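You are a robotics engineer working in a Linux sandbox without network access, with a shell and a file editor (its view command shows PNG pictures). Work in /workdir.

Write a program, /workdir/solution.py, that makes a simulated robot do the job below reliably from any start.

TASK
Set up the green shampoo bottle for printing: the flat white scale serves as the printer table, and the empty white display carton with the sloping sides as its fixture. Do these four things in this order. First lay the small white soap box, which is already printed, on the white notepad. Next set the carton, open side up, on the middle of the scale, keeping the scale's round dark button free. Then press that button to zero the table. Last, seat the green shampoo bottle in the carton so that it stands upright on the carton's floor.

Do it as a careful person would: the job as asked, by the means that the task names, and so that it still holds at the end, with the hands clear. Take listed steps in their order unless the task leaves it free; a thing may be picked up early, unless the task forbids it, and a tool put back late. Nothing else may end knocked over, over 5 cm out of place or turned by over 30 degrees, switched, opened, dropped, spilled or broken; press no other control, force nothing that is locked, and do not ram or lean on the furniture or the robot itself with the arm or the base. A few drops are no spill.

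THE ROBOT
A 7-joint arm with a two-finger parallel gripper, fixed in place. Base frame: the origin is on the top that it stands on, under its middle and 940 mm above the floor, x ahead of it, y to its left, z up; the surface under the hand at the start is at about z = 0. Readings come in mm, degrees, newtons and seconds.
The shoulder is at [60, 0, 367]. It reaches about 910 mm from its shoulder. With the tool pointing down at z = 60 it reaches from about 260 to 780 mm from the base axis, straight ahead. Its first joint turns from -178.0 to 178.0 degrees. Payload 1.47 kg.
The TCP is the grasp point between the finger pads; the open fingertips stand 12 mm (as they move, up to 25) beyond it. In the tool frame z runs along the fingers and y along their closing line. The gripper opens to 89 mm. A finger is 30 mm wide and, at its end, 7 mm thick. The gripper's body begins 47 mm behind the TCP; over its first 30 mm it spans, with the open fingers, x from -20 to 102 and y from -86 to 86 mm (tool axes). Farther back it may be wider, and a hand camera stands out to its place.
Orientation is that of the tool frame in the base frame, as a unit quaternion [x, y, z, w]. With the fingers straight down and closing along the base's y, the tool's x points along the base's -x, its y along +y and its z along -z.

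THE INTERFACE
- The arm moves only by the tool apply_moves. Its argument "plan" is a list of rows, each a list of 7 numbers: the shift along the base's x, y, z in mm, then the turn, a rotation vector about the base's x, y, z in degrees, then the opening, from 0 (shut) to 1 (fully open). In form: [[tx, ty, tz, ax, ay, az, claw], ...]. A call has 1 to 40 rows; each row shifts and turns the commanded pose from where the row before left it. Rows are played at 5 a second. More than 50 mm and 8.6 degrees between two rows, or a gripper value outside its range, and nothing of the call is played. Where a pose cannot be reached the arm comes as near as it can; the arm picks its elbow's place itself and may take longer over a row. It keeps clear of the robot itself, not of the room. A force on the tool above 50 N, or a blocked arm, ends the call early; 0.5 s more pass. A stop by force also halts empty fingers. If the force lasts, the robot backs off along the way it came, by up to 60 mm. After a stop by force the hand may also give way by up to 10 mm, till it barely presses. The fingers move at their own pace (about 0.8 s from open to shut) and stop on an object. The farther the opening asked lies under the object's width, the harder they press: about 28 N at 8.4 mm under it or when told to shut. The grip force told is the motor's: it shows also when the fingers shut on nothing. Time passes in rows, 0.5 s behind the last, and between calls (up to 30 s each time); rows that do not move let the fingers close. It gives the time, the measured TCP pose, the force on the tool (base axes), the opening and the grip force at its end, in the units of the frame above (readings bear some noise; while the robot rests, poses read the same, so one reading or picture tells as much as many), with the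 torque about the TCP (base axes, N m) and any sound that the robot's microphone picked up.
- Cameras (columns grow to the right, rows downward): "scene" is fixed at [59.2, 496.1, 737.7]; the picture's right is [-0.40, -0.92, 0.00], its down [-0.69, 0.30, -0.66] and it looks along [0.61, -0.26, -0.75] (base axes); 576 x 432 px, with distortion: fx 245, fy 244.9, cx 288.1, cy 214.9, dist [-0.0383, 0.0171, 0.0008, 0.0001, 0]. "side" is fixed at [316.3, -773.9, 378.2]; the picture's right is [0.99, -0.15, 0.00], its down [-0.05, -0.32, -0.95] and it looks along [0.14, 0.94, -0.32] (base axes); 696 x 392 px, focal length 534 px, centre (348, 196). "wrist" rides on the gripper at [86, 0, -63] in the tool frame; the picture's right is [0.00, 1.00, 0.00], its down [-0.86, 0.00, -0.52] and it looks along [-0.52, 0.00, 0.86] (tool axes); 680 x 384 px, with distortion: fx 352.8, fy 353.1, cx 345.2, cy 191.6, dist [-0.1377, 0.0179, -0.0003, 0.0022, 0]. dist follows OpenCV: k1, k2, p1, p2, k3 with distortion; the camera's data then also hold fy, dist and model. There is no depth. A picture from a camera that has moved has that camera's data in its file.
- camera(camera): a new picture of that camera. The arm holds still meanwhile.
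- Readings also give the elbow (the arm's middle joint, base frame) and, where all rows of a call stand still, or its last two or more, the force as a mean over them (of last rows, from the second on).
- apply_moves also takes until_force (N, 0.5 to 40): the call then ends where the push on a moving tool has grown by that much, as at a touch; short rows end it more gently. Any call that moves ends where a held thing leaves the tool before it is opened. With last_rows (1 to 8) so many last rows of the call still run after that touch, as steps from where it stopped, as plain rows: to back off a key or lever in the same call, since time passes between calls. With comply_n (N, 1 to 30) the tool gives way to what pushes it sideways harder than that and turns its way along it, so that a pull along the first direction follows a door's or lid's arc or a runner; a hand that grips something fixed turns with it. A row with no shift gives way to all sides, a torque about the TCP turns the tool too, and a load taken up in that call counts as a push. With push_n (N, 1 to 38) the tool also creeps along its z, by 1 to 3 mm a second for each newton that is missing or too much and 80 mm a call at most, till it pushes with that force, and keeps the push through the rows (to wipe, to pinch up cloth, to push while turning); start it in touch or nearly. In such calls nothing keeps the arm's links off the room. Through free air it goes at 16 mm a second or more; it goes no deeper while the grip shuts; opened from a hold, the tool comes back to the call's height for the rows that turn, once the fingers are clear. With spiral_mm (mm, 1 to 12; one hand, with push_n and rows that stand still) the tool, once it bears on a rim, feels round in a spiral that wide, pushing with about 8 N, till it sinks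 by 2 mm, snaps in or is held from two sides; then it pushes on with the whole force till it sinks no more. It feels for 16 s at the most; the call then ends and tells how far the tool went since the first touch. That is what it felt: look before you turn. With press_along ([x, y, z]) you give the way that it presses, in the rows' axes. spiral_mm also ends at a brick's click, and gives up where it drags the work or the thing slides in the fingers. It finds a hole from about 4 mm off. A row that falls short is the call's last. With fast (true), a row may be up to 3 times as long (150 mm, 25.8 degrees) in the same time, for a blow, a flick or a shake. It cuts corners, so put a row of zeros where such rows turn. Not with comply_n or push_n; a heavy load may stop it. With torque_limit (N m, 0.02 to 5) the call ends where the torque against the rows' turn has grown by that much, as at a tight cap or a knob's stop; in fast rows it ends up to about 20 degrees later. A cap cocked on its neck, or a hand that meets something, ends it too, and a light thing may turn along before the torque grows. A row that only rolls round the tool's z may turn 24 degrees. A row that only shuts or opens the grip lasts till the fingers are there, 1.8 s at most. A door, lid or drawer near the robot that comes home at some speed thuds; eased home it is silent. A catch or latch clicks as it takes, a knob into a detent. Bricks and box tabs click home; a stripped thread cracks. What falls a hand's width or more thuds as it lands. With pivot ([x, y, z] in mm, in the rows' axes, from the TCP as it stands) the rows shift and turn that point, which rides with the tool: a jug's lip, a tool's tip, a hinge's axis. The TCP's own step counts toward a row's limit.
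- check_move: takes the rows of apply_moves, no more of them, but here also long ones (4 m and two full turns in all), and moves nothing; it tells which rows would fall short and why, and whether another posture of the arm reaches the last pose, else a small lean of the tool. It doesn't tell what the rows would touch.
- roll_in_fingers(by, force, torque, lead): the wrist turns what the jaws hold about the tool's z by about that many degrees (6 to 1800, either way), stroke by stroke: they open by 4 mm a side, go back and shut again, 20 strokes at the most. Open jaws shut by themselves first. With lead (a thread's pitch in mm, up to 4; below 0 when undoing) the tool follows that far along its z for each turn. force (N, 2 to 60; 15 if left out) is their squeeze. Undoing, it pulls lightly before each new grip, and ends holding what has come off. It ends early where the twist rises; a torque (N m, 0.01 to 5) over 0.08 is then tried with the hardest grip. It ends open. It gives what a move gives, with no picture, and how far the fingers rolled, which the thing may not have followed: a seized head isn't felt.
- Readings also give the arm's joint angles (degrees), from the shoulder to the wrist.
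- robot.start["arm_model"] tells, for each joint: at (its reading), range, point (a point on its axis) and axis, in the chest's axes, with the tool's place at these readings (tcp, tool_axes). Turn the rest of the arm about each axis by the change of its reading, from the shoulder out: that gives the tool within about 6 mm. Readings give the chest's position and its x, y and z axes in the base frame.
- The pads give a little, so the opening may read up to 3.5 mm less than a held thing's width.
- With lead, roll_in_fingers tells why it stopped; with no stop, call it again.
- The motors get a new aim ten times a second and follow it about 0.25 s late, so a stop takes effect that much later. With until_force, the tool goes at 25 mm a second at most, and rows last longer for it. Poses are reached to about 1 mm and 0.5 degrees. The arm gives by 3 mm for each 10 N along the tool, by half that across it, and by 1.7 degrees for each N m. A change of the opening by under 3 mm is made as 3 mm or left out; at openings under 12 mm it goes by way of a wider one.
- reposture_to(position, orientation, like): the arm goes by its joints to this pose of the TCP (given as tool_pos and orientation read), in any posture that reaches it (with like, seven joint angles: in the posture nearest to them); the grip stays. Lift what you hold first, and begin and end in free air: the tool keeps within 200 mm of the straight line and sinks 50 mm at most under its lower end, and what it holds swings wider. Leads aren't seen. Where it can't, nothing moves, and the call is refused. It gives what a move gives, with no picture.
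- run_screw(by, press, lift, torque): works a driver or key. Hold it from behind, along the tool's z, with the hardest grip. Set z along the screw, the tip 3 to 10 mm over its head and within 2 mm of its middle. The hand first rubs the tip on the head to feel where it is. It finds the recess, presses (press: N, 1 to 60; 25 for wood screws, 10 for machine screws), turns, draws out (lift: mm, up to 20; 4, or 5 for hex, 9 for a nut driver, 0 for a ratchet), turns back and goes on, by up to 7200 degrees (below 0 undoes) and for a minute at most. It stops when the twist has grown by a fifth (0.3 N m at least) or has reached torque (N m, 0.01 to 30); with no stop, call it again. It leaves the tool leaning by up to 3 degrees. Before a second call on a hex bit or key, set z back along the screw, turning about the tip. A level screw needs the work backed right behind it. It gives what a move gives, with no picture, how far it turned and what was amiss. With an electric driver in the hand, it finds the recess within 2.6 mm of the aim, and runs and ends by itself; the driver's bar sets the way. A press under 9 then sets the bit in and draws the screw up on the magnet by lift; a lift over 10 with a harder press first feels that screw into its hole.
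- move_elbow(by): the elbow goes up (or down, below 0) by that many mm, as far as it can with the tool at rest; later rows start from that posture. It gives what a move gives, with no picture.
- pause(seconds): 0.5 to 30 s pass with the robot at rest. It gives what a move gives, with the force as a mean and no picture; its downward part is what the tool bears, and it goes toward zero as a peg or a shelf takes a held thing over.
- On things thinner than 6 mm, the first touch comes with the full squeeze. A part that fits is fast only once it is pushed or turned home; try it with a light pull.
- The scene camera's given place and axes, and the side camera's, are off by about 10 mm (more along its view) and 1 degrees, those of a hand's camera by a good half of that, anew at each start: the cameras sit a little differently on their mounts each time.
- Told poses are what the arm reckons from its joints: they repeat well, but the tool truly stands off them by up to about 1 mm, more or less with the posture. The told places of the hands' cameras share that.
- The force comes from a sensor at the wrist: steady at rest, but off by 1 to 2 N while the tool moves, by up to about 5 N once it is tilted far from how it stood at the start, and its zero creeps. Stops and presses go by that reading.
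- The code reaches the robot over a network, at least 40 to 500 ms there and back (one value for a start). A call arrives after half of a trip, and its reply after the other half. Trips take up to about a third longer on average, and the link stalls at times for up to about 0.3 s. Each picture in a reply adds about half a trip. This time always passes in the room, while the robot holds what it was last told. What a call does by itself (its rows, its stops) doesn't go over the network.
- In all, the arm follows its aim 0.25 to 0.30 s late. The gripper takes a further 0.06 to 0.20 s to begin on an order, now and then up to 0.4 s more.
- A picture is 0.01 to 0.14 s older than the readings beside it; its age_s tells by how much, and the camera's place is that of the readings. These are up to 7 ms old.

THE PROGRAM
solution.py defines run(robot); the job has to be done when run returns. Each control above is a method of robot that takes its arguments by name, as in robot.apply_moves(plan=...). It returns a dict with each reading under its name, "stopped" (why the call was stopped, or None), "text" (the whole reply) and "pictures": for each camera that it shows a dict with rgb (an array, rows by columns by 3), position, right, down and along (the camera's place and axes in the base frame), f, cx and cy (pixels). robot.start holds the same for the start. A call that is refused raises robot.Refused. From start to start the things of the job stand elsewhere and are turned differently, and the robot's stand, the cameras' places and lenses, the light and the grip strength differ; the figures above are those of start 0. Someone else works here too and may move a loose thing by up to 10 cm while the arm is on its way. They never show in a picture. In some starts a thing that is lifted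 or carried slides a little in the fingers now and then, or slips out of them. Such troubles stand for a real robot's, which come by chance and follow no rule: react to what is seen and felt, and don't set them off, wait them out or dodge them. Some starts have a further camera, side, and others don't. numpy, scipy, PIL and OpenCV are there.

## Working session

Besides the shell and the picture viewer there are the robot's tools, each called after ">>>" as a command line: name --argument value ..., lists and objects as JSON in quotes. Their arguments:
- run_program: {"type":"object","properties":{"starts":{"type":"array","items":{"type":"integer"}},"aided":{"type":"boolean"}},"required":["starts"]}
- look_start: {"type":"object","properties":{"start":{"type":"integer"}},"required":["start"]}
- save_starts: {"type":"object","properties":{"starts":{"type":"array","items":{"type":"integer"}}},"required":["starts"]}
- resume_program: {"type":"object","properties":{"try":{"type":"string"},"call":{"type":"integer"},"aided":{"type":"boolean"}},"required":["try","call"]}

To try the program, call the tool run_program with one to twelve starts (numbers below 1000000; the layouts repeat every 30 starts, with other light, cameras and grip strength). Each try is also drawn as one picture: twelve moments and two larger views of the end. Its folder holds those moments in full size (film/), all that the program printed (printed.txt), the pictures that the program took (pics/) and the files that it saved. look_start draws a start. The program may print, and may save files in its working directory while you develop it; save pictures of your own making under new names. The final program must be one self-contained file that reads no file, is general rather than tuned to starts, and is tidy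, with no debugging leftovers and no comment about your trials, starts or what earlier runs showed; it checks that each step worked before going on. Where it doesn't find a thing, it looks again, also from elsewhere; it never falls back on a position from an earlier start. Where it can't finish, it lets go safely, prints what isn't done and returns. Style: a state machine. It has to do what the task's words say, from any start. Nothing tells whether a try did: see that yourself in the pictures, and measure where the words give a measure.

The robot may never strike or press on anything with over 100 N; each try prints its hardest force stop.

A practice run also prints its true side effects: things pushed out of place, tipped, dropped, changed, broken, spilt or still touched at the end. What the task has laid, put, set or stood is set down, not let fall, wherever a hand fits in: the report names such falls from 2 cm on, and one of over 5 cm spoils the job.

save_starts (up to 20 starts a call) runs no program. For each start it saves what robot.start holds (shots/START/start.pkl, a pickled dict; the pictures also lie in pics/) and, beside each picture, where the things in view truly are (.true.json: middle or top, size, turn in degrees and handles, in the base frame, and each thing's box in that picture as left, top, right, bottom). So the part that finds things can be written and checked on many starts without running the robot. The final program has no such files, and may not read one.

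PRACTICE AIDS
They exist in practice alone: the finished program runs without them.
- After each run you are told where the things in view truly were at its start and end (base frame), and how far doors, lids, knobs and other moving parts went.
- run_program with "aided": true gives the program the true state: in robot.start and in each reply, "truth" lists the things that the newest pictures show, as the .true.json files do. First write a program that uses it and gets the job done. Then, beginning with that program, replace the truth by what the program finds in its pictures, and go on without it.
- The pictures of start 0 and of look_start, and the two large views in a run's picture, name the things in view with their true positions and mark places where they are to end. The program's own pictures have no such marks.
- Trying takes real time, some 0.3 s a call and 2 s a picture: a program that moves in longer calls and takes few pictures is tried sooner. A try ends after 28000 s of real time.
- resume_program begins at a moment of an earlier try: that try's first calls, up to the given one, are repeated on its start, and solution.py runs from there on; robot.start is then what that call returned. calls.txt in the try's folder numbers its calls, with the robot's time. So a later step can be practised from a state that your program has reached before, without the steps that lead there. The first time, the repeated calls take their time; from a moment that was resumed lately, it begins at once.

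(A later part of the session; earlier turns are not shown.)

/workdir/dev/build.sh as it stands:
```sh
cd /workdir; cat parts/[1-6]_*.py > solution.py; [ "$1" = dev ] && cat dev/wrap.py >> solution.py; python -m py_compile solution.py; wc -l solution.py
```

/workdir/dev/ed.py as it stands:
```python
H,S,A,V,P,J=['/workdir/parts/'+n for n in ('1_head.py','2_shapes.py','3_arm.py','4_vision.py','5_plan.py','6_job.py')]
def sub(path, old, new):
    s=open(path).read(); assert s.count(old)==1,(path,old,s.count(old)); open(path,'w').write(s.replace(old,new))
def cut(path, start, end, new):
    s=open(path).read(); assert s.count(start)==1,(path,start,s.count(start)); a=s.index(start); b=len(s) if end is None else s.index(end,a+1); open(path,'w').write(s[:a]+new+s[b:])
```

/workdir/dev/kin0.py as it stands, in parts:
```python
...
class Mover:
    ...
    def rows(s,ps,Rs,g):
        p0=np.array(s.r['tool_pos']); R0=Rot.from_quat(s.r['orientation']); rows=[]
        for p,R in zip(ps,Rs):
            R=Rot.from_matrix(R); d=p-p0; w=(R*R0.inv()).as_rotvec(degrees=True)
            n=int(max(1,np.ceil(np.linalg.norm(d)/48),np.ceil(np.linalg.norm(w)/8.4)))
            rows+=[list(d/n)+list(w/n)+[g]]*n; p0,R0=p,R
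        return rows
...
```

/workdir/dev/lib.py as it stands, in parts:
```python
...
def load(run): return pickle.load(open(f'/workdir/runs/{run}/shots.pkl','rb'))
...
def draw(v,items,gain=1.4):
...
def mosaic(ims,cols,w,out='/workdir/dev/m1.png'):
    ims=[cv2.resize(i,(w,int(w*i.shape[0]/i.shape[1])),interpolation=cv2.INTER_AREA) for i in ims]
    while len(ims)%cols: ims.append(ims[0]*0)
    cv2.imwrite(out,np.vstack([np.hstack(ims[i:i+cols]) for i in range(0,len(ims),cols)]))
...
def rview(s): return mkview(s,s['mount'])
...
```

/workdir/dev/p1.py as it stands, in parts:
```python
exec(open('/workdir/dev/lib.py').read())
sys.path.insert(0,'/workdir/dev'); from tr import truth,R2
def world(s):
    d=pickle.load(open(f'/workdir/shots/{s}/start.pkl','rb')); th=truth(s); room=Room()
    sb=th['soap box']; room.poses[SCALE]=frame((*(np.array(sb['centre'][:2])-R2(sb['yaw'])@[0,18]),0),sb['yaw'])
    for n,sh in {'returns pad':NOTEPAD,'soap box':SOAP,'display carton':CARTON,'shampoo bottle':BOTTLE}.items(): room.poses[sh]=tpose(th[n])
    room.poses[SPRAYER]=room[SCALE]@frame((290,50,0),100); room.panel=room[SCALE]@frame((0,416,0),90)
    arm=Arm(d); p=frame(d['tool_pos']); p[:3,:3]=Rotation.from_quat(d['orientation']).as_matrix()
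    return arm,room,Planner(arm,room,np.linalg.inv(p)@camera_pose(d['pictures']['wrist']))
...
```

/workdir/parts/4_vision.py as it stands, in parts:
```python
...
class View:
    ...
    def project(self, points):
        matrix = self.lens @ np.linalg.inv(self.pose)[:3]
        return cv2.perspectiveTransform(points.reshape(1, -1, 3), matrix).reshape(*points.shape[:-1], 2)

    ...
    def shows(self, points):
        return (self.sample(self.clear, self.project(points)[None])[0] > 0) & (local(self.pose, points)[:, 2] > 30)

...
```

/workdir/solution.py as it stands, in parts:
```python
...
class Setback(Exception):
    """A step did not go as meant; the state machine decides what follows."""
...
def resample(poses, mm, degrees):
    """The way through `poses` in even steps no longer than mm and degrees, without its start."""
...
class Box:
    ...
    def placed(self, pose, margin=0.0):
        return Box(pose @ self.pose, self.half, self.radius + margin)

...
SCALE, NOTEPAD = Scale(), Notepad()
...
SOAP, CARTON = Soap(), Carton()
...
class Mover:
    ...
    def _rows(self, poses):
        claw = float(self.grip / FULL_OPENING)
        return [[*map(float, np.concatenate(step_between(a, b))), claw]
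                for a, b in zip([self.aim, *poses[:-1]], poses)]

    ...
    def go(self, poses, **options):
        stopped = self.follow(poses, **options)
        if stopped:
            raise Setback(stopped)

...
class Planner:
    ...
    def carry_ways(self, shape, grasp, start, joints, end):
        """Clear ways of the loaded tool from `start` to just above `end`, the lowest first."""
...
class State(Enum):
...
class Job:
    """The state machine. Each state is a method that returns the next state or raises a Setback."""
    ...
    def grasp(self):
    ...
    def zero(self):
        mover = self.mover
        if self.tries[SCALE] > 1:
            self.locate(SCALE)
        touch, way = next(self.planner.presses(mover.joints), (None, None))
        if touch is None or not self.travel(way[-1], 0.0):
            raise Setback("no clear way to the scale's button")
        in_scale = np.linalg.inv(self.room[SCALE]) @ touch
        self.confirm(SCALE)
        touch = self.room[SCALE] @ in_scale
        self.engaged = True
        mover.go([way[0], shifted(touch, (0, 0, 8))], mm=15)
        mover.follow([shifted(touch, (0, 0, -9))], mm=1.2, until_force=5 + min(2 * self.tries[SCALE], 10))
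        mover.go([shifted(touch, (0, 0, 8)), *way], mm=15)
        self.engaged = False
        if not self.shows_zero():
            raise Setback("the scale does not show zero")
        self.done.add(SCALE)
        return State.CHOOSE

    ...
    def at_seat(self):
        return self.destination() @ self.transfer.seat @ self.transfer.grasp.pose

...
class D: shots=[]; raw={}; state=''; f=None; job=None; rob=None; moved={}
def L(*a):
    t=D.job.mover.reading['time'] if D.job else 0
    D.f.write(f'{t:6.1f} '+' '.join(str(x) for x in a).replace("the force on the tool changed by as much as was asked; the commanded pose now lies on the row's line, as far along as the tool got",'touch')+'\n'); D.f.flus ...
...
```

```bash
cd /workdir && cat > dev/t2.py <<'E'
exec(open('/workdir/dev/ed.py').read())
sub(J,"until_force=5 + min(2 * self.tries[SCALE], 10))","until_force=min(8 + 3 * self.tries[SCALE], 20))")
E
python dev/t2.py
cat > dev/faults.py <<'E'

# ---- fault injection (dev only)
def layout(robot):
    p=np.array(robot.start['tool_pos']); return min(TOOLS,key=lambda k:np.linalg.norm(p-TOOLS[k]))
_carry=Job.carry
def carry(self):
    f=FAULTS.get(layout(self.mover.robot),{}); key=self.subject.name[:4]
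    if not f.get(key): return _carry(self)
    share=f[key].pop(0); D.state='carry'; L('CARRY (fault)',self.subject,share)
    shape,mover=self.subject,self.mover
    way=next(filter(mover.allows,self.planner.carry_ways(shape,self.transfer.grasp,mover.aim,mover.joints,self.at_seat())))
    self.trail+=way; mover.go(way[:1],mm=12)
    way=resample(way,20,5); held=np.linalg.inv(self.transfer.grasp.pose)
    if share>1:   # distance of the load from its seat
        k=int(np.argmin([abs(np.linalg.norm(((p@held)-(way[-1]@held))[:2,3])-share) for p in way]))
    else: k=int(share*len(way))
    part=list(way[:k+2]); rows=mover._rows(part)
    for r in rows[-3:]: r[6]=(self.transfer.grasp.width+12)/89
    mover.reading=mover.robot.apply_moves(plan=rows[:40]); mover.aim=mover.pose; mover.grip=mover.opening
    L('   dropped at',(way[min(k,len(way)-1)]@held)[:3,3].round())
    raise Setback('injected drop')
Job.carry=carry
_review=Job.review
def review(self):
    f=FAULTS.get(layout(self.mover.robot),{})
    if f.pop('redo',0): self.done-={CARTON}; self.placed.discard(CARTON); L('REVIEW (fault) redo carton'); return State.CHOOSE
    return _review(self)
Job.review=review
E
cat > dev/fault.sh <<'E'
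cd /workdir; bash dev/build.sh dev; python - "$1" <<'P'
import pickle,sys
T={s:pickle.load(open(f'shots/{s}/start.pkl','rb'))['tool_pos'] for s in range(20)}
open('solution.py','a').write(f'\nTOOLS={T}\nFAULTS={sys.argv[1]}\n'+open('dev/faults.py').read())
P
python -m py_compile solution.py
E
bash dev/fault.sh "{2:{'soap':[0.25],'sham':[130]},3:{'cart':[110],'sham':[90]},7:{'cart':[60],'sham':[60]},8:{'soap':[60],'sham':[30],'redo':1}}"; grep ^TOOLS solution.py
```

```text
1700 solution.py
TOOLS={0: [398.8, -284.9, 233.9], 1: [461.8, -29.8, 288.6], 2: [126.3, 353.0, 303.9], 3: [246.5, 369.5, 272.6], 4: [345.2, -242.5, 305.6], 5: [478.1, -206.8, 330.6], 6: [409.5, 134.2, 266.0], 7: [435.5, 171.1, 304.2], 8: [359.7, -197.9, 327.9], 9: [311.1, 223.3, 291.9], 10: [534.4, 7.1, 227.4], 11: [522.0, -113.4, 230.5], 12: [453.5, 94.2, 339.5], 13: [346.1, 360.7, 264.3], 14: [214.5, 292.7, 238.3], 15: [467.1, -242.1, 303.2], 16: [441.4, 139.1, 329.4], 17: [239.5, -462.2, 278.5], 18: [265.5, 325.3, 252.8], 19: [413.9, 324.6, 282.3]}
```

>>> run_program --starts '[32,33,37,38]' --aided true

```text
start 32: the program ran to its end; ended at 284 s after 123 calls; force stops 0; side effects: none; picture: runs/013_start32/film.png
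truly, at the start (base frame, mm): soap box middle [450.0, 148.0, 35.0], turned 0.0 degrees; returns pad middle [254.0, 148.0, 3.0], turned 119.0 degrees; display carton middle [261.0, 408.0, 48.0], turned 8.0 degrees; kitchen scale pan top [450.0, 148.0, 18.0], turned 0.0 degrees; kitchen scale tare button middle [505.0, 44.0, 19.0], slid to -0.0 (shut 0.0, open 2.0); shampoo bottle middle [568.0, 355.0, 91.0], turned -1.0 degrees; display carton top [261.0, 408.0, 3.0], turned 8.0 degrees; kitchen scale middle [450.0, 130.0, 9.0], turned 0.0 degrees; spray bottle trigger middle [746.0, 144.0, 225.0], turned to -0.0 degrees (shut 0.0, open 20.0); sponge middle [645.0, 95.0, 16.0]; spray bottle middle [740.0, 180.0, 135.0], turned 100.0 degrees
truly, at the end (base frame, mm): soap box middle [254.0, 147.0, 23.0], turned 28.0 degrees; returns pad middle [254.0, 148.0, 3.0], turned 119.0 degrees; display carton middle [448.0, 147.0, 65.0], turned 90.0 degrees; kitchen scale pan top [450.0, 148.0, 18.0], turned 0.0 degrees; kitchen scale tare button middle [505.0, 44.0, 19.0], slid to -0.0 (shut 0.0, open 2.0); shampoo bottle middle [448.0, 146.0, 112.0], turned 29.0 degrees; display carton top [448.0, 147.0, 21.0], turned 90.0 degrees
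truly, parts that move: kitchen scale tare button slides from 0 (shut) to 2 (open) mm: -0 at the start, -0 to 1.6 on the way, -0 at the end; spray bottle trigger turns from 0 (shut) to 20 (open) degrees: -0 at the start, -0 to -0 on the way, -0 at the end
Done.

start 33: the program ran to its end; ended at 340 s after 137 calls; force stops 0; side effects: none; picture: runs/013_start33/film.png
truly, at the start (base frame, mm): soap box middle [450.0, 148.0, 35.0], turned 0.0 degrees; returns pad middle [250.0, 163.0, 3.0], turned -85.0 degrees; display carton middle [521.0, 346.0, 48.0], turned 112.0 degrees; kitchen scale pan top [450.0, 148.0, 18.0], turned 0.0 degrees; kitchen scale tare button middle [505.0, 44.0, 19.0], slid to -0.0 (shut 0.0, open 2.0); shampoo bottle middle [429.0, 489.0, 91.0], turned 23.0 degrees; kitchen scale middle [450.0, 130.0, 9.0], turned 0.0 degrees; sponge middle [645.0, 95.0, 16.0]; spray bottle trigger middle [746.0, 144.0, 225.0], turned to -0.0 degrees (shut 0.0, open 20.0); spray bottle middle [740.0, 180.0, 135.0], turned 100.0 degrees
truly, at the end (base frame, mm): soap box middle [249.0, 162.0, 23.0], turned 5.0 degrees; returns pad middle [250.0, 163.0, 3.0], turned -85.0 degrees; display carton middle [449.0, 147.0, 65.0], turned 90.0 degrees; kitchen scale pan top [450.0, 148.0, 18.0], turned 0.0 degrees; kitchen scale tare button middle [505.0, 44.0, 19.0], slid to -0.0 (shut 0.0, open 2.0); shampoo bottle middle [452.0, 146.0, 112.0], turned 38.0 degrees; display carton top [449.0, 147.0, 21.0], turned 90.0 degrees
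truly, parts that move: kitchen scale tare button slides from 0 (shut) to 2 (open) mm: -0 at the start, -0 to 1.6 on the way, -0 at the end; spray bottle trigger turns from 0 (shut) to 20 (open) degrees: -0 at the start, -0 to -0 on the way, -0 at the end
APPROACH: the soap box has been moved
Done.

start 37: the program ran to its end; ended at 371 s after 147 calls; force stops 0; side effects: none; picture: runs/013_start37/film.png
truly, at the start (base frame, mm): soap box middle [450.0, 248.0, 35.0], turned 0.0 degrees; returns pad middle [259.0, 191.0, 3.0], turned -13.0 degrees; display carton middle [405.0, 470.0, 48.0], turned 169.0 degrees; kitchen scale pan top [450.0, 248.0, 18.0], turned 0.0 degrees; kitchen scale tare button middle [505.0, 144.0, 19.0], slid to -0.0 (shut 0.0, open 2.0); shampoo bottle middle [521.0, 528.0, 91.0], turned 84.0 degrees; black cloth mask pack middle [42.0, 466.0, 27.0], turned 99.0 degrees; kids mask pack middle [78.0, 487.0, 6.0], turned 166.0 degrees; pink and green mask pack middle [45.0, 510.0, 22.0], turned -164.0 degrees; kitchen scale middle [450.0, 230.0, 9.0], turned 0.0 degrees; kids mask pack middle [-102.0, 532.0, 45.0], turned 116.0 degrees; kids mask pack middle [-149.0, 512.0, 67.0], turned -173.0 degrees; black cloth mask pack middle [-136.0, 503.0, 31.0], turned 148.0 degrees
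truly, at the end (base frame, mm): soap box middle [260.0, 191.0, 23.0], turned 77.0 degrees; returns pad middle [259.0, 191.0, 3.0], turned -13.0 degrees; display carton middle [450.0, 248.0, 65.0], turned 90.0 degrees; kitchen scale pan top [450.0, 248.0, 18.0], turned 0.0 degrees; kitchen scale tare button middle [505.0, 144.0, 19.0], slid to -0.0 (shut 0.0, open 2.0); shampoo bottle middle [450.0, 248.0, 112.0], turned 134.0 degrees; display carton top [450.0, 248.0, 21.0], turned 90.0 degrees
truly, parts that move: kitchen scale tare button slides from 0 (shut) to 2 (open) mm: -0 at the start, -0 to 1.6 on the way, -0 at the end; spray bottle trigger turns from 0 (shut) to 20 (open) degrees: -0 at the start, -0 to -0 on the way, -0 at the end
CARRY: stopped in row 5: the held thing left the tool; the commanded pose is now the measured one
Done.

start 38: the program ran to its end; ended at 346 s after 142 calls; force stops 0; side effects: none; picture: runs/013_start38/film.png
truly, at the start (base frame, mm): soap box middle [550.0, 98.0, 35.0], turned 0.0 degrees; returns pad middle [313.0, -153.0, 3.0], turned -134.0 degrees; display carton middle [600.0, 289.0, 48.0], turned 81.0 degrees; kitchen scale pan top [550.0, 98.0, 18.0], turned 0.0 degrees; kitchen scale tare button middle [605.0, -6.0, 19.0], slid to -0.0 (shut 0.0, open 2.0); shampoo bottle middle [644.0, 425.0, 91.0], turned -26.0 degrees; black cloth mask pack middle [142.0, 316.0, 27.0], turned 99.0 degrees; kids mask pack middle [178.0, 337.0, 6.0], turned 166.0 degrees; pink and green mask pack middle [145.0, 360.0, 22.0], turned -164.0 degrees; kids mask pack middle [-2.0, 382.0, 45.0], turned 116.0 degrees; kids mask pack middle [-49.0, 362.0, 67.0], turned -173.0 degrees; black cloth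 mask pack middle [-36.0, 353.0, 31.0], turned 148.0 degrees; kids mask pack middle [-56.0, 388.0, 57.0], turned 179.0 degrees
truly, at the end (base frame, mm): soap box middle [313.0, -153.0, 23.0], turned -44.0 degrees; returns pad middle [313.0, -153.0, 3.0], turned -134.0 degrees; display carton middle [549.0, 97.0, 65.0], turned 90.0 degrees; kitchen scale pan top [550.0, 98.0, 18.0], turned 0.0 degrees; kitchen scale tare button middle [605.0, -6.0, 19.0], slid to -0.0 (shut 0.0, open 2.0); shampoo bottle middle [550.0, 96.0, 112.0], turned 5.0 degrees; display carton top [549.0, 97.0, 21.0], turned 90.0 degrees
truly, parts that move: kitchen scale tare button slides from 0 (shut) to 2 (open) mm: -0 at the start, -0 to 1.6 on the way, -0 at the end; spray bottle trigger turns from 0 (shut) to 20 (open) degrees: -0 at the start, -0 to -0 on the way, -0 at the end
APPROACH: the soap box has been moved
Done.
```

```bash
cd /workdir; python dev/rep.py 013 | cut -c1-150 | head -120; grep -h "way False\|fault\|dropped" runs/013*/dev.txt
```

```text
== 013_start32
 284.1 END done ['carton', 'scale', 'soap box', 'shampoo bottle'] cpu 115 pics 45 setbacks 0
   min2 {'scal': 0.58, 'note': 0.67, 'soap': 0.55, 'cart': 0.52, 'sham': 0.6} worst 3
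== 013_start33
APPRO  113.7    [truth] soap box [450.0, 148.0, 35.0] 0.0 -> [417.0, 100.0, 35.0] 5.0 tilt 0
APPRO  113.7    find soap box #17 n1 False m 0.07 cov 0.84 at [452 147  18] err [35 47  0] -5
 113.7 !! SETBACK Setback the soap box has been moved
 339.8 END done ['carton', 'scale', 'soap box', 'shampoo bottle'] cpu 130 pics 51 setbacks 1
   min2 {'scal': 0.53, 'note': 0.64, 'soap': 0.61, 'cart': 0.56, 'sham': 0.66} worst 5
== 013_start37
CARRY  136.1    [truth] soap box [450.0, 248.0, 35.0] 0.0 -> [259.0, 190.0, 40.0] 77.0 tilt 5
SET_D  139.5    stop: touch dz 2.6 F [-0.3, -0.2, 1.0] open 61.2
SET_D  141.1    stop: touch dz 38.0 F [0.0, -0.1, -0.9] open 61.2
CARRY  275.1    stop: stopped in row 5: the held thing left the tool; the commanded pose is now the measured one dz -0.4 F [-0.1, -0.3, 0.4] open 0.0
 275.1 !! SETBACK Setback stopped in row 5: the held thing left the tool; the commanded pose is now the measured one
 370.6 END done ['carton', 'scale', 'soap box', 'shampoo bottle'] cpu 131 pics 51 setbacks 1
   min2 {'scal': 0.52, 'note': 0.74, 'soap': 0.51, 'cart': 0.46, 'sham': 0.6} worst 3
== 013_start38
APPRO  116.3    [truth] soap box [550.0, 98.0, 35.0] 0.0 -> [517.0, 57.0, 35.0] -2.0 tilt 0
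 116.3 !! SETBACK Setback the soap box has been moved
 345.8 END done ['carton', 'scale', 'soap box', 'shampoo bottle'] cpu 128 pics 51 setbacks 1
   min2 {'scal': 0.58, 'note': 0.72, 'soap': 0.6, 'cart': 0.5, 'sham': 0.7} worst 3
```

```bash
cd /workdir && python - <<'E'
exec(open('/workdir/dev/ed.py').read())
sub(J,"min(8 + 3 * self.tries[SCALE], 20)","min(6 + 3 * self.tries[SCALE], 18)")
sub('/workdir/dev/faults.py',"p=np.array(robot.start['tool_pos']);","p=np.array(D.raw[NOTEPAD]['centre']+D.raw[SCALE]['centre']);")
sub('/workdir/dev/fault.sh',"T={s:pickle.load(open(f'shots/{s}/start.pkl','rb'))['tool_pos'] for s in range(20)}","exec(open('dev/p1.py').read().split('if __name__')[0])\nT={s:[round(float(x)) for x in (*world(s)[1][NOTEPAD][:3,3],*world(s)[1][SCALE][:3,3])] for s in range(20)}")
E
bash dev/fault.sh "{2:{'soap':[0.25],'sham':[130]},3:{'cart':[110],'sham':[90]},7:{'cart':[60],'sham':[60]},8:{'soap':[60],'sham':[30],'redo':1}}"; grep ^TOOLS solution.py | cut -c1-200
```

```text
1700 solution.py
TOOLS={0: [244, 95, 0, 516, -191, 0], 1: [240, 27, 0, 481, -156, 0], 2: [254, 148, 0, 450, 130, 0], 3: [250, 163, 0, 450, 130, 0], 4: [257, 98, 0, 516, -191, 0], 5: [239, 158, 0, 230, -300, 0], 6: [66
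```

>>> run_program --starts '[62,63,67,68]' --aided true

```text
start 62: the program ran to its end; ended at 574 s after 294 calls; force stops 0; side effects: shampoo tipped; shampoo was dropped, not set down; picture: runs/014_start62/film.png
truly, at the start (base frame, mm): soap box middle [450.0, 148.0, 35.0], turned 0.0 degrees; returns pad middle [254.0, 148.0, 3.0], turned 119.0 degrees; display carton middle [261.0, 408.0, 48.0], turned 8.0 degrees; kitchen scale pan top [450.0, 148.0, 18.0], turned 0.0 degrees; kitchen scale tare button middle [505.0, 44.0, 19.0], slid to -0.0 (shut 0.0, open 2.0); shampoo bottle middle [568.0, 355.0, 91.0], turned -1.0 degrees; display carton top [261.0, 408.0, 3.0], turned 8.0 degrees; black cloth mask pack middle [42.0, 366.0, 27.0], turned 99.0 degrees; pink and green mask pack middle [45.0, 410.0, 22.0], turned -164.0 degrees; kids mask pack middle [78.0, 387.0, 6.0], turned 166.0 degrees; kids mask pack middle [-102.0, 432.0, 45.0], turned 116.0 degrees; kids mask pack middle [-149.0, 412.0, 67.0], turned -173.0 degrees; kids mask pack middle [-156.0, 438.0, 57.0], turned 179.0 degrees; purple and pink mask pack middle [-253.0, 315.0, 23.0], turned 113.0 degrees
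truly, at the end (base frame, mm): soap box middle [251.0, 149.0, 23.0], turned 28.0 degrees; returns pad middle [254.0, 148.0, 3.0], turned 119.0 degrees; display carton middle [449.0, 149.0, 66.0], turned 90.0 degrees; kitchen scale pan top [450.0, 148.0, 18.0], turned 0.0 degrees; kitchen scale tare button middle [505.0, 44.0, 19.0], slid to -0.0 (shut 0.0, open 2.0); shampoo bottle middle [591.0, 84.0, 22.0], turned -9.0 degrees; display carton top [449.0, 149.0, 21.0], turned 90.0 degrees
truly, parts that move: kitchen scale tare button slides from 0 (shut) to 2 (open) mm: -0 at the start, -0 to 1.7 on the way, -0 at the end; spray bottle trigger turns from 0 (shut) to 20 (open) degrees: -0 at the start, -0 to -0 on the way, -0 at the end
CARRY: injected drop
CARRY: injected drop
PLAN: the shampoo bottle is not to be found
PLAN: the shampoo bottle is not to be found
Not done: seat the shampoo bottle in the carton.

start 63: the program ran to its end; ended at 737 s after 299 calls; force stops 0; side effects: shampoo tipped; shampoo was dropped, not set down; picture: runs/014_start63/film.png
truly, at the start (base frame, mm): soap box middle [450.0, 148.0, 35.0], turned 0.0 degrees; returns pad middle [250.0, 163.0, 3.0], turned -85.0 degrees; display carton middle [521.0, 346.0, 48.0], turned 112.0 degrees; kitchen scale pan top [450.0, 148.0, 18.0], turned 0.0 degrees; kitchen scale tare button middle [505.0, 44.0, 19.0], slid to -0.0 (shut 0.0, open 2.0); shampoo bottle middle [429.0, 489.0, 91.0], turned 23.0 degrees; spray bottle trigger middle [746.0, 144.0, 225.0], turned to -0.0 degrees (shut 0.0, open 20.0); kitchen scale middle [450.0, 130.0, 9.0], turned 0.0 degrees; sponge middle [645.0, 95.0, 16.0]; spray bottle middle [740.0, 180.0, 135.0], turned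 100.0 degrees
truly, at the end (base frame, mm): soap box middle [247.0, 163.0, 23.0], turned 4.0 degrees; returns pad middle [250.0, 163.0, 3.0], turned -85.0 degrees; display carton middle [456.0, 148.0, 66.0], turned 90.0 degrees; kitchen scale pan top [450.0, 148.0, 18.0], turned 0.0 degrees; kitchen scale tare button middle [505.0, 44.0, 19.0], slid to -0.0 (shut 0.0, open 2.0); shampoo bottle middle [665.0, 248.0, 22.0], turned 107.0 degrees; display carton top [456.0, 148.0, 21.0], turned 90.0 degrees; spray bottle trigger middle [746.0, 144.0, 225.0], turned to -0.0 degrees (shut 0.0, open 20.0)
truly, parts that move: kitchen scale tare button slides from 0 (shut) to 2 (open) mm: -0 at the start, -0 to 1.7 on the way, -0 at the end; spray bottle trigger turns from 0 (shut) to 20 (open) degrees: -0 at the start, -0 to -0 on the way, -0 at the end
CARRY: stopped in row 4: the held thing left the tool; the commanded pose is now the measured one
CARRY: injected drop
PLAN: the shampoo bottle is not to be found
PLAN: the shampoo bottle is not to be found
Not done: seat the shampoo bottle in the carton.

start 67: the program ran to its end; ended at 786 s after 325 calls; force stops 0; side effects: shampoo tipped; shampoo was dropped, not set down; picture: runs/014_start67/film.png
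truly, at the start (base frame, mm): soap box middle [450.0, 248.0, 35.0], turned 0.0 degrees; returns pad middle [259.0, 191.0, 3.0], turned -13.0 degrees; display carton middle [405.0, 470.0, 48.0], turned 169.0 degrees; kitchen scale pan top [450.0, 248.0, 18.0], turned 0.0 degrees; kitchen scale tare button middle [505.0, 144.0, 19.0], slid to -0.0 (shut 0.0, open 2.0); shampoo bottle middle [521.0, 528.0, 91.0], turned 84.0 degrees; display carton top [405.0, 470.0, 3.0], turned 169.0 degrees; kitchen scale middle [450.0, 230.0, 9.0], turned 0.0 degrees; spray bottle trigger middle [746.0, 244.0, 225.0], turned to -0.0 degrees (shut 0.0, open 20.0); sponge middle [645.0, 195.0, 16.0]; spray bottle middle [740.0, 280.0, 135.0], turned 100.0 degrees
truly, at the end (base frame, mm): soap box middle [258.0, 188.0, 23.0], turned 77.0 degrees; returns pad middle [259.0, 191.0, 3.0], turned -13.0 degrees; display carton middle [451.0, 247.0, 65.0], turned 90.0 degrees; kitchen scale pan top [450.0, 248.0, 18.0], turned 0.0 degrees; kitchen scale tare button middle [505.0, 144.0, 19.0], slid to -0.0 (shut 0.0, open 2.0); shampoo bottle middle [454.0, 278.0, 67.0], turned 79.0 degrees; display carton top [451.0, 247.0, 21.0], turned 90.0 degrees; spray bottle trigger middle [746.0, 244.0, 225.0], turned to -0.0 degrees (shut 0.0, open 20.0)
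truly, parts that move: kitchen scale tare button slides from 0 (shut) to 2 (open) mm: -0 at the start, -0 to 1.7 on the way, -0 at the end; spray bottle trigger turns from 0 (shut) to 20 (open) degrees: -0 at the start, -0 to -0 on the way, -0 at the end
APPROACH: the soap box has been moved
CARRY: injected drop
CARRY: injected drop
PLAN: the shampoo bottle is not to be found
PLAN: the shampoo bottle is not to be found
APPROACH: stopped in row 6: the force on the tool changed by as much as was asked; the commanded pose now lies on the row's line, as far along as the tool got
Not done: seat the shampoo bottle in the carton.

start 68: the program ran to its end; ended at 768 s after 301 calls; force stops 0; side effects: shampoo tipped; shampoo was dropped, not set down; picture: runs/014_start68/film.png
truly, at the start (base frame, mm): soap box middle [550.0, 98.0, 35.0], turned 0.0 degrees; returns pad middle [313.0, -153.0, 3.0], turned -134.0 degrees; display carton middle [600.0, 289.0, 48.0], turned 81.0 degrees; kitchen scale pan top [550.0, 98.0, 18.0], turned 0.0 degrees; kitchen scale tare button middle [605.0, -6.0, 19.0], slid to -0.0 (shut 0.0, open 2.0); shampoo bottle middle [644.0, 425.0, 91.0], turned -26.0 degrees; kitchen scale middle [550.0, 80.0, 9.0], turned 0.0 degrees
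truly, at the end (base frame, mm): soap box middle [312.0, -152.0, 23.0], turned -44.0 degrees; returns pad middle [313.0, -153.0, 3.0], turned -134.0 degrees; display carton middle [550.0, 96.0, 66.0], turned -90.0 degrees; kitchen scale pan top [550.0, 98.0, 18.0], turned 0.0 degrees; kitchen scale tare button middle [605.0, -6.0, 19.0], slid to -0.0 (shut 0.0, open 2.0); shampoo bottle middle [681.0, 6.0, 22.0], turned -173.0 degrees; display carton top [550.0, 96.0, 21.0], turned -90.0 degrees; kids mask pack middle [-49.0, 362.0, 67.0], turned -173.0 degrees; kids mask pack middle [-56.0, 388.0, 57.0], turned 179.0 degrees; black cloth mask pack middle [-36.0, 353.0, 31.0], turned 148.0 degrees; kids mask pack middle [-2.0, 382.0, 45.0], turned 116.0 degrees; kids mask pack middle [-140.0, 381.0, 35.0], turned -142.0 degrees; kids mask pack middle [-39.0, 410.0, 21.0], turned 100.0 degrees; black cloth mask pack middle [-232.0, 326.0, 32.0], turned -91.0 degrees
truly, parts that move: kitchen scale tare button slides from 0 (shut) to 2 (open) mm: -0 at the start, -0 to 1.6 on the way, -0 at the end; spray bottle trigger turns from 0 (shut) to 20 (open) degrees: -0 at the start, -0 to -0 on the way, -0 at the end
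CARRY: injected drop
CARRY: injected drop
PLAN: the arm fell short
PLAN: the arm fell short
PLAN: the arm fell short
PLAN: the arm fell short
PLAN: the arm fell short
PLAN: the arm fell short
PLAN: the arm fell short
PLAN: the arm fell short
Not done: seat the shampoo bottle in the carton.
```

```bash
cd /workdir; for s in 62 63 67 68; do python dev/rep.py 014_start$s | cut -c1-150 | head -30; done; grep -h "way False\|fault\|dropped" runs/014*/dev.txt
```

```text
== 014_start62
PLAN  122.2    find soap box #19 n2 True m 0.46 cov 0.90 at [405 146  18] err [-19  -1   0] -1
PLAN  281.6    [truth] shampoo bottle [568.0, 355.0, 91.0] -1.0 -> [591.0, 84.0, 22.0] -9.0 tilt 90
PLAN  281.6    find carton #44 n1 True m 0.40 cov 0.89 at [441 142  18] err [44  2  0] -2
PLAN  296.4    find shampoo bottle #47 n1 True m 0.45 cov 1.00 at [534 179  17] err [-22  95  80] 
PLAN  301.2    find shampoo bottle #48 n2 False m 0.24 cov 1.00 at [534 179  17] err [-22  95  80] 
PLAN  305.9    find shampoo bottle #49 n2 False m -0.01 cov 1.00 at [534 179  17] err [-22  95  80] 
PLAN  310.3    find shampoo bottle #50 n2 False m -0.04 cov 1.00 at [534 179  17] err [-22  95  80] 
 340.8    cands shampoo bottle [] 
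 379.4    cands shampoo bottle [] 
 379.4 !! SETBACK Setback the shampoo bottle is not to be found
PLAN  391.5    find shampoo bottle #74 n2 False m 0.01 cov 1.00 at [534 179  17] err [-22  95  80] 
PLAN  396.0    find shampoo bottle #75 n1 True m 0.55 cov 0.96 at [654 110   0] err [63 26 69] 
PLAN  399.1    find shampoo bottle #76 n2 True m 0.45 cov 1.00 at [678  21   0] err [ 87 -63  69] 
PLAN  404.5    find shampoo bottle #77 n2 False m 0.26 cov 1.00 at [678  21   0] err [ 87 -63  69] 
PLAN  410.1    find shampoo bottle #78 n2 False m 0.03 cov 1.00 at [678  21   0] err [ 87 -63  69] 
 444.2    cands shampoo bottle [] 
 482.6    cands shampoo bottle [] 
 482.6 !! SETBACK Setback the shampoo bottle is not to be found
 573.5 END done ['carton', 'scale', 'soap box'] cpu 171 pics 114 setbacks 4
   min2 {'scal': 0.61, 'note': 0.72, 'soap': 0.46, 'cart': 0.53, 'sham': 0.45} worst 3
== 014_start63
CARRY  209.9    stop: stopped in row 4: the held thing left the tool; the commanded pose is now the measured one dz -0.8 F [0.2, 0.1, 0.1] open 0.0
PLAN  353.9    [truth] shampoo bottle [429.0, 489.0, 91.0] 23.0 -> [665.0, 248.0, 22.0] 107.0 tilt 90
PLAN  358.6    find shampoo bottle #45 n2 False m 0.00 cov 1.00 at [506 196  21] err [-159  -52   90] 
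PLAN  363.3    find shampoo bottle #46 n1 False m 0.01 cov 1.00 at [506 196  21] err [-159  -52   90] 
PLAN  369.0    find shampoo bottle #47 n2 False m 0.02 cov 1.00 at [506 196  21] err [-159  -52   90] 
PLAN  375.1    find shampoo bottle #48 n2 False m 0.02 cov 1.00 at [506 196  21] err [-159  -52   90] 
PLAN  380.6    find shampoo bottle #49 n2 False m 0.03 cov 1.00 at [506 196  21] err [-159  -52   90] 
 421.9    cands shampoo bottle [] 
 473.5    cands shampoo bottle [] 
 473.5 !! SETBACK Setback the shampoo bottle is not to be found
PLAN  491.1    find shampoo bottle #73 n2 True m 0.43 cov 0.46 at [623  79   0] err [ -42 -169   69] 
PLAN  497.4    find shampoo bottle #74 n1 True m 0.56 cov 1.00 at [646  53   0] err [ -19 -195   69] 
PLAN  502.3    find shampoo bottle #75 n2 False m 0.30 cov 1.00 at [646  53   0] err [ -19 -195   69] 
PLAN  508.8    find shampoo bottle #76 n2 False m 0.06 cov 1.00 at [646  53   0] err [ -19 -195   69] 
PLAN  515.9    find shampoo bottle #77 n2 False m 0.10 cov 1.00 at [646  53   0] err [ -19 -195   69] 
 562.6    cands shampoo bottle [] 
 614.1    cands shampoo bottle [] 
 614.1 !! SETBACK Setback the shampoo bottle is not to be found
PLAN  642.9    find carton #103 n2 False m 0.31 cov 1.00 at [390 103  18] err [-6 -1 -1] 0
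PLAN  651.4    find shampoo bottle #104 n2 False m 0.07 cov 1.00 at [646  53   0] err [ -19 -195   69] 
APPRO  662.4    find carton #105 n1 True m 0.37 cov 0.60 at [388 106  21] err [-10   0   2] 3
CARRY  679.6    [truth] carton [390.0, 105.0, 66.0] 94.0 -> [458.0, 147.0, 90.0] 90.0 tilt 5
 737.2 END done ['carton', 'scale', 'soap box'] cpu 178 pics 114 setbacks 4
   min2 {'scal': 0.48, 'note': 0.57, 'soap': 0.56, 'cart': 0.34, 'sham': 0.43} worst 6
== 014_start67
APPRO  126.4    [truth] soap box [450.0, 248.0, 35.0] 0.0 -> [427.0, 173.0, 35.0] -2.0 tilt 0
 126.4 !! SETBACK Setback the soap box has been moved
CHECK  186.7    find soap box #25 n1 True m 0.54 cov 0.84 at [258 180   6] err [-1 -9  0] 0
PLAN  249.1    [truth] carton [405.0, 470.0, 48.0] 169.0 -> [361.0, 295.0, 65.0] 121.0 tilt 8
PLAN  374.2    [truth] shampoo bottle [521.0, 528.0, 91.0] 84.0 -> [435.0, 274.0, 67.0] 78.0 tilt 76
PLAN  374.2    find carton #50 n1 True m 0.36 cov 0.72 at [444 241  18] err [11 -3  0] -2
PLAN  379.0    find shampoo bottle #51 n2 True m 0.45 cov 1.00 at [569 168   0] err [ 134 -106   24] 
PLAN  384.3    find shampoo bottle #52 n1 True m 0.40 cov 1.00 at [471 264  21] err [ 36 -10  45] 
PLAN  389.6    find shampoo bottle #53 n2 False m 0.28 cov 1.00 at [471 264  21] err [ 36 -10  45] 
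PLAN  397.6    find shampoo bottle #54 n2 False m 0.10 cov 1.00 at [471 264  21] err [ 36 -10  45] 
PLAN  404.6    find shampoo bottle #55 n2 False m 0.10 cov 1.00 at [471 264  21] err [ 36 -10  45] 
 453.0    cands shampoo bottle [] 
 503.8    cands shampoo bottle [] 
 503.8 !! SETBACK Setback the shampoo bottle is not to be found
PLAN  520.5    find shampoo bottle #79 n2 False m 0.13 cov 1.00 at [471 264  21] err [ 36 -10  45] 
PLAN  525.9    find shampoo bottle #80 n1 True m 0.41 cov 1.00 at [603 159   0] err [ 168 -115   24] 
PLAN  529.8    find shampoo bottle #81 n2 True m 0.42 cov 1.00 at [621 105   0] err [ 186 -169   24] 
PLAN  537.7    find shampoo bottle #82 n2 False m 0.23 cov 1.00 at [621 105   0] err [ 186 -169   24] 
PLAN  542.6    find shampoo bottle #83 n2 False m 0.01 cov 1.00 at [621 105   0] err [ 186 -169   24] 
 584.0    cands shampoo bottle [] 
 634.6    cands shampoo bottle [] 
 634.6 !! SETBACK Setback the shampoo bottle is not to be found
APPRO  681.4    stop: touch dz 13.1 F [-0.2, -0.6, 2.3] open 40.0
 681.4 !! SETBACK Setback stopped in row 6: touch
CARRY  728.8    [truth] shampoo bottle [435.0, 274.0, 67.0] 78.0 -> [453.0, 277.0, 91.0] 79.0 tilt 75
CHECK  742.8    [truth] shampoo bottle [453.0, 277.0, 91.0] 79.0 -> [454.0, 278.0, 67.0] 79.0 tilt 75
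CHECK  748.9    find shampoo bottle #120 n2 False m -0.01 cov 0.90 at [621 105   0] err [ 167 -173   24] 
 785.8 END done ['carton', 'scale', 'soap box'] cpu 213 pics 125 setbacks 6
   min2 {'scal': 0.5, 'note': 0.76, 'soap': 0.61, 'cart': 0.36, 'sham': 0.42} worst 4
== 014_start68
PLAN  315.0    [truth] shampoo bottle [644.0, 425.0, 91.0] -26.0 -> [681.0, 6.0, 22.0] -173.0 tilt 90
PLAN  319.0    find shampoo bottle #45 n2 True m 0.49 cov 0.50 at [689  60   0] err [ 8 54 69] 
PLAN  323.5    find shampoo bottle #46 n1 False m 0.09 cov 1.00 at [689  60   0] err [ 8 54 69] 
PLAN  327.7    find shampoo bottle #47 n2 False m 0.16 cov 1.00 at [689  60   0] err [ 8 54 69] 
PLAN  331.6    find shampoo bottle #48 n2 False m 0.18 cov 1.00 at [689  60   0] err [ 8 54 69] 
PLAN  335.6    find shampoo bottle #49 n2 False m 0.10 cov 1.00 at [689  60   0] err [ 8 54 69] 
 378.1    cands shampoo bottle [] 
 422.6    cands shampoo bottle [([-25, 394, 0], 0.43)] err [-706  388   69] 
PLAN  437.5    find shampoo bottle #72 n1 False m 0.12 cov 1.00 at [-25 394   0] err [-706  388   69] 
PLAN  444.4    find shampoo bottle #73 n2 False m 0.11 cov 1.00 at [-25 394   0] err [-706  388   69] 
PLAN  448.4    stop: the arm fell short dz -17.0 F [-0.1, 0.3, -0.4] open 88.4
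 448.4 !! SETBACK Setback the arm fell short
PLAN  573.1    find shampoo bottle #89 n1 False m 0.09 cov 1.00 at [-25 394   0] err [-706  388   69] 
PLAN  580.0    find shampoo bottle #90 n2 False m 0.11 cov 1.00 at [-25 394   0] err [-706  388   69] 
PLAN  586.0    find shampoo bottle #91 n2 False m 0.10 cov 1.00 at [-25 394   0] err [-706  388   69] 
PLAN  592.2    stop: the arm fell short dz 9.7 F [0.3, 0.1, 0.2] open 88.7
 592.2 !! SETBACK Setback the arm fell short
PLAN  601.4    stop: the arm fell short dz 175.3 F [0.0, 0.2, 0.0] open 88.7
 601.4 !! SETBACK Setback the arm fell short
PLAN  628.8    find shampoo bottle #94 n1 False m 0.12 cov 1.00 at [-25 394   0] err [-706  388   69] 
PLAN  636.6    find shampoo bottle #95 n2 False m 0.12 cov 1.00 at [-25 394   0] err [-706  388   69] 
PLAN  641.2    stop: the arm fell short dz -16.2 F [0.0, 0.4, -0.3] open 88.7
 641.2 !! SETBACK Setback the arm fell short
PLAN  671.5    find shampoo bottle #98 n1 False m 0.08 cov 1.00 at [-25 394   0] err [-706  388   69] 
PLAN  676.9    stop: the arm fell short dz -3.0 F [0.1, 0.2, 0.0] open 88.7
 676.9 !! SETBACK Setback the arm fell short
PLAN  700.1    find shampoo bottle #101 n1 False m 0.07 cov 1.00 at [-25 394   0] err [-706  388   69] 
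PLAN  705.4    stop: the arm fell short dz -3.8 F [0.1, 0.2, -0.1] open 88.7
 705.4 !! SETBACK Setback the arm fell short
 109.9 CARRY (fault) soap box 0.25
 113.3    dropped at [390. 148.  43.]
 271.8 CARRY (fault) shampoo bottle 130
 277.0    dropped at [569. 187.  71.]
 206.4 CARRY (fault) carton 110
 340.1 CARRY (fault) shampoo bottle 90
 348.4    dropped at [519. 208.  88.]
 234.4 CARRY (fault) carton 60
 243.9    dropped at [403. 274.  56.]
 360.7 CARRY (fault) shampoo bottle 60
 369.2    dropped at [502. 262.  71.]
 128.5 CARRY (fault) soap box 60
 134.7    dropped at [ 355. -112.   34.]
 302.6 CARRY (fault) shampoo bottle 30
 310.3    dropped at [580. 111.  89.]
```

```bash
cd /workdir && cat > dev/t1.py <<'E'
exec(open('/workdir/dev/lib.py').read())
ims=[]
for run in ('014_start62','014_start63','014_start67','014_start68'):
    sh=load(run); good=[]
    for i,s in enumerate(sh):
        t=s['known'].get('shampoo bottle')
        if t and t.get('tilt',0)>30:
            v=rview(s); c=np.array([t['centre']],float); d=np.linalg.norm(v.eye-c)
            u=v.project(c)[0]
            if v.shows(c)[0] and d<480 and 150<u[0]<660 and 90<u[1]<330: good.append((i,round(d)))
    print(run,good,sh[good[0][0]]['known']['shampoo bottle'])
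    for i,_ in good[:3]:
        s=sh[i]; v=rview(s); im=draw(v,[],1.2); u=v.project(np.array([s['known']['shampoo bottle']['centre']],float))[0].astype(int)
        x0=np.clip(u[0]-160,0,816-320); y0=np.clip(u[1]-120,0,460-240); im=im[y0:y0+240,x0:x0+320].copy()
        cv2.putText(im,f'{run[-2:]} #{i}',(5,15),0,.5,(0,255,0),1); ims.append(im)
mosaic(ims,3,480)
E
python dev/t1.py
```

```text
014_start62 [(45, 410), (47, 430), (48, 398), (49, 473), (76, 387), (77, 478), (78, 433), (112, 263), (113, 262)] {'name': 'shampoo bottle', 'centre': [591.0, 84.0, 22.0], 'size': [58.0, 45.0, 182.0], 'yaw': -9.0, 'tilt': 90, 'foot_top_z': [-4.0, 48.0]}
014_start63 [(44, 430), (46, 464), (74, 478), (77, 455)] {'name': 'shampoo bottle', 'centre': [665.0, 248.0, 22.0], 'size': [58.0, 45.0, 182.0], 'yaw': 107.0, 'tilt': 90, 'foot_top_z': [-4.0, 48.0]}
014_start67 [(50, 338), (51, 318), (53, 371), (54, 450), (55, 476), (78, 336), (79, 347), (80, 384), (81, 457), (106, 283), (107, 322), (108, 329), (109, 345), (110, 196), (112, 282), (113, 322), (114, 328), (115, 345), (116, 213), (119, 327), (120, 339), (121, 271), (122, 308)] {'name': 'shampoo bottle', 'centre': [435.0, 274.0, 67.0], 'size': [58.0, 45.0, 182.0], 'yaw': 78.0, 'tilt': 76, 'foot_top_z': [9.0, 124.0]}
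014_start68 [(44, 381), (45, 463), (46, 409), (47, 418), (48, 471), (49, 445), (78, 376), (84, 381), (85, 238), (86, 238), (87, 425), (88, 362), (93, 424)] {'name': 'shampoo bottle', 'centre': [681.0, 6.0, 22.0], 'size': [58.0, 45.0, 182.0], 'yaw': -173.0, 'tilt': 90, 'foot_top_z': [-4.0, 48.0]}
```

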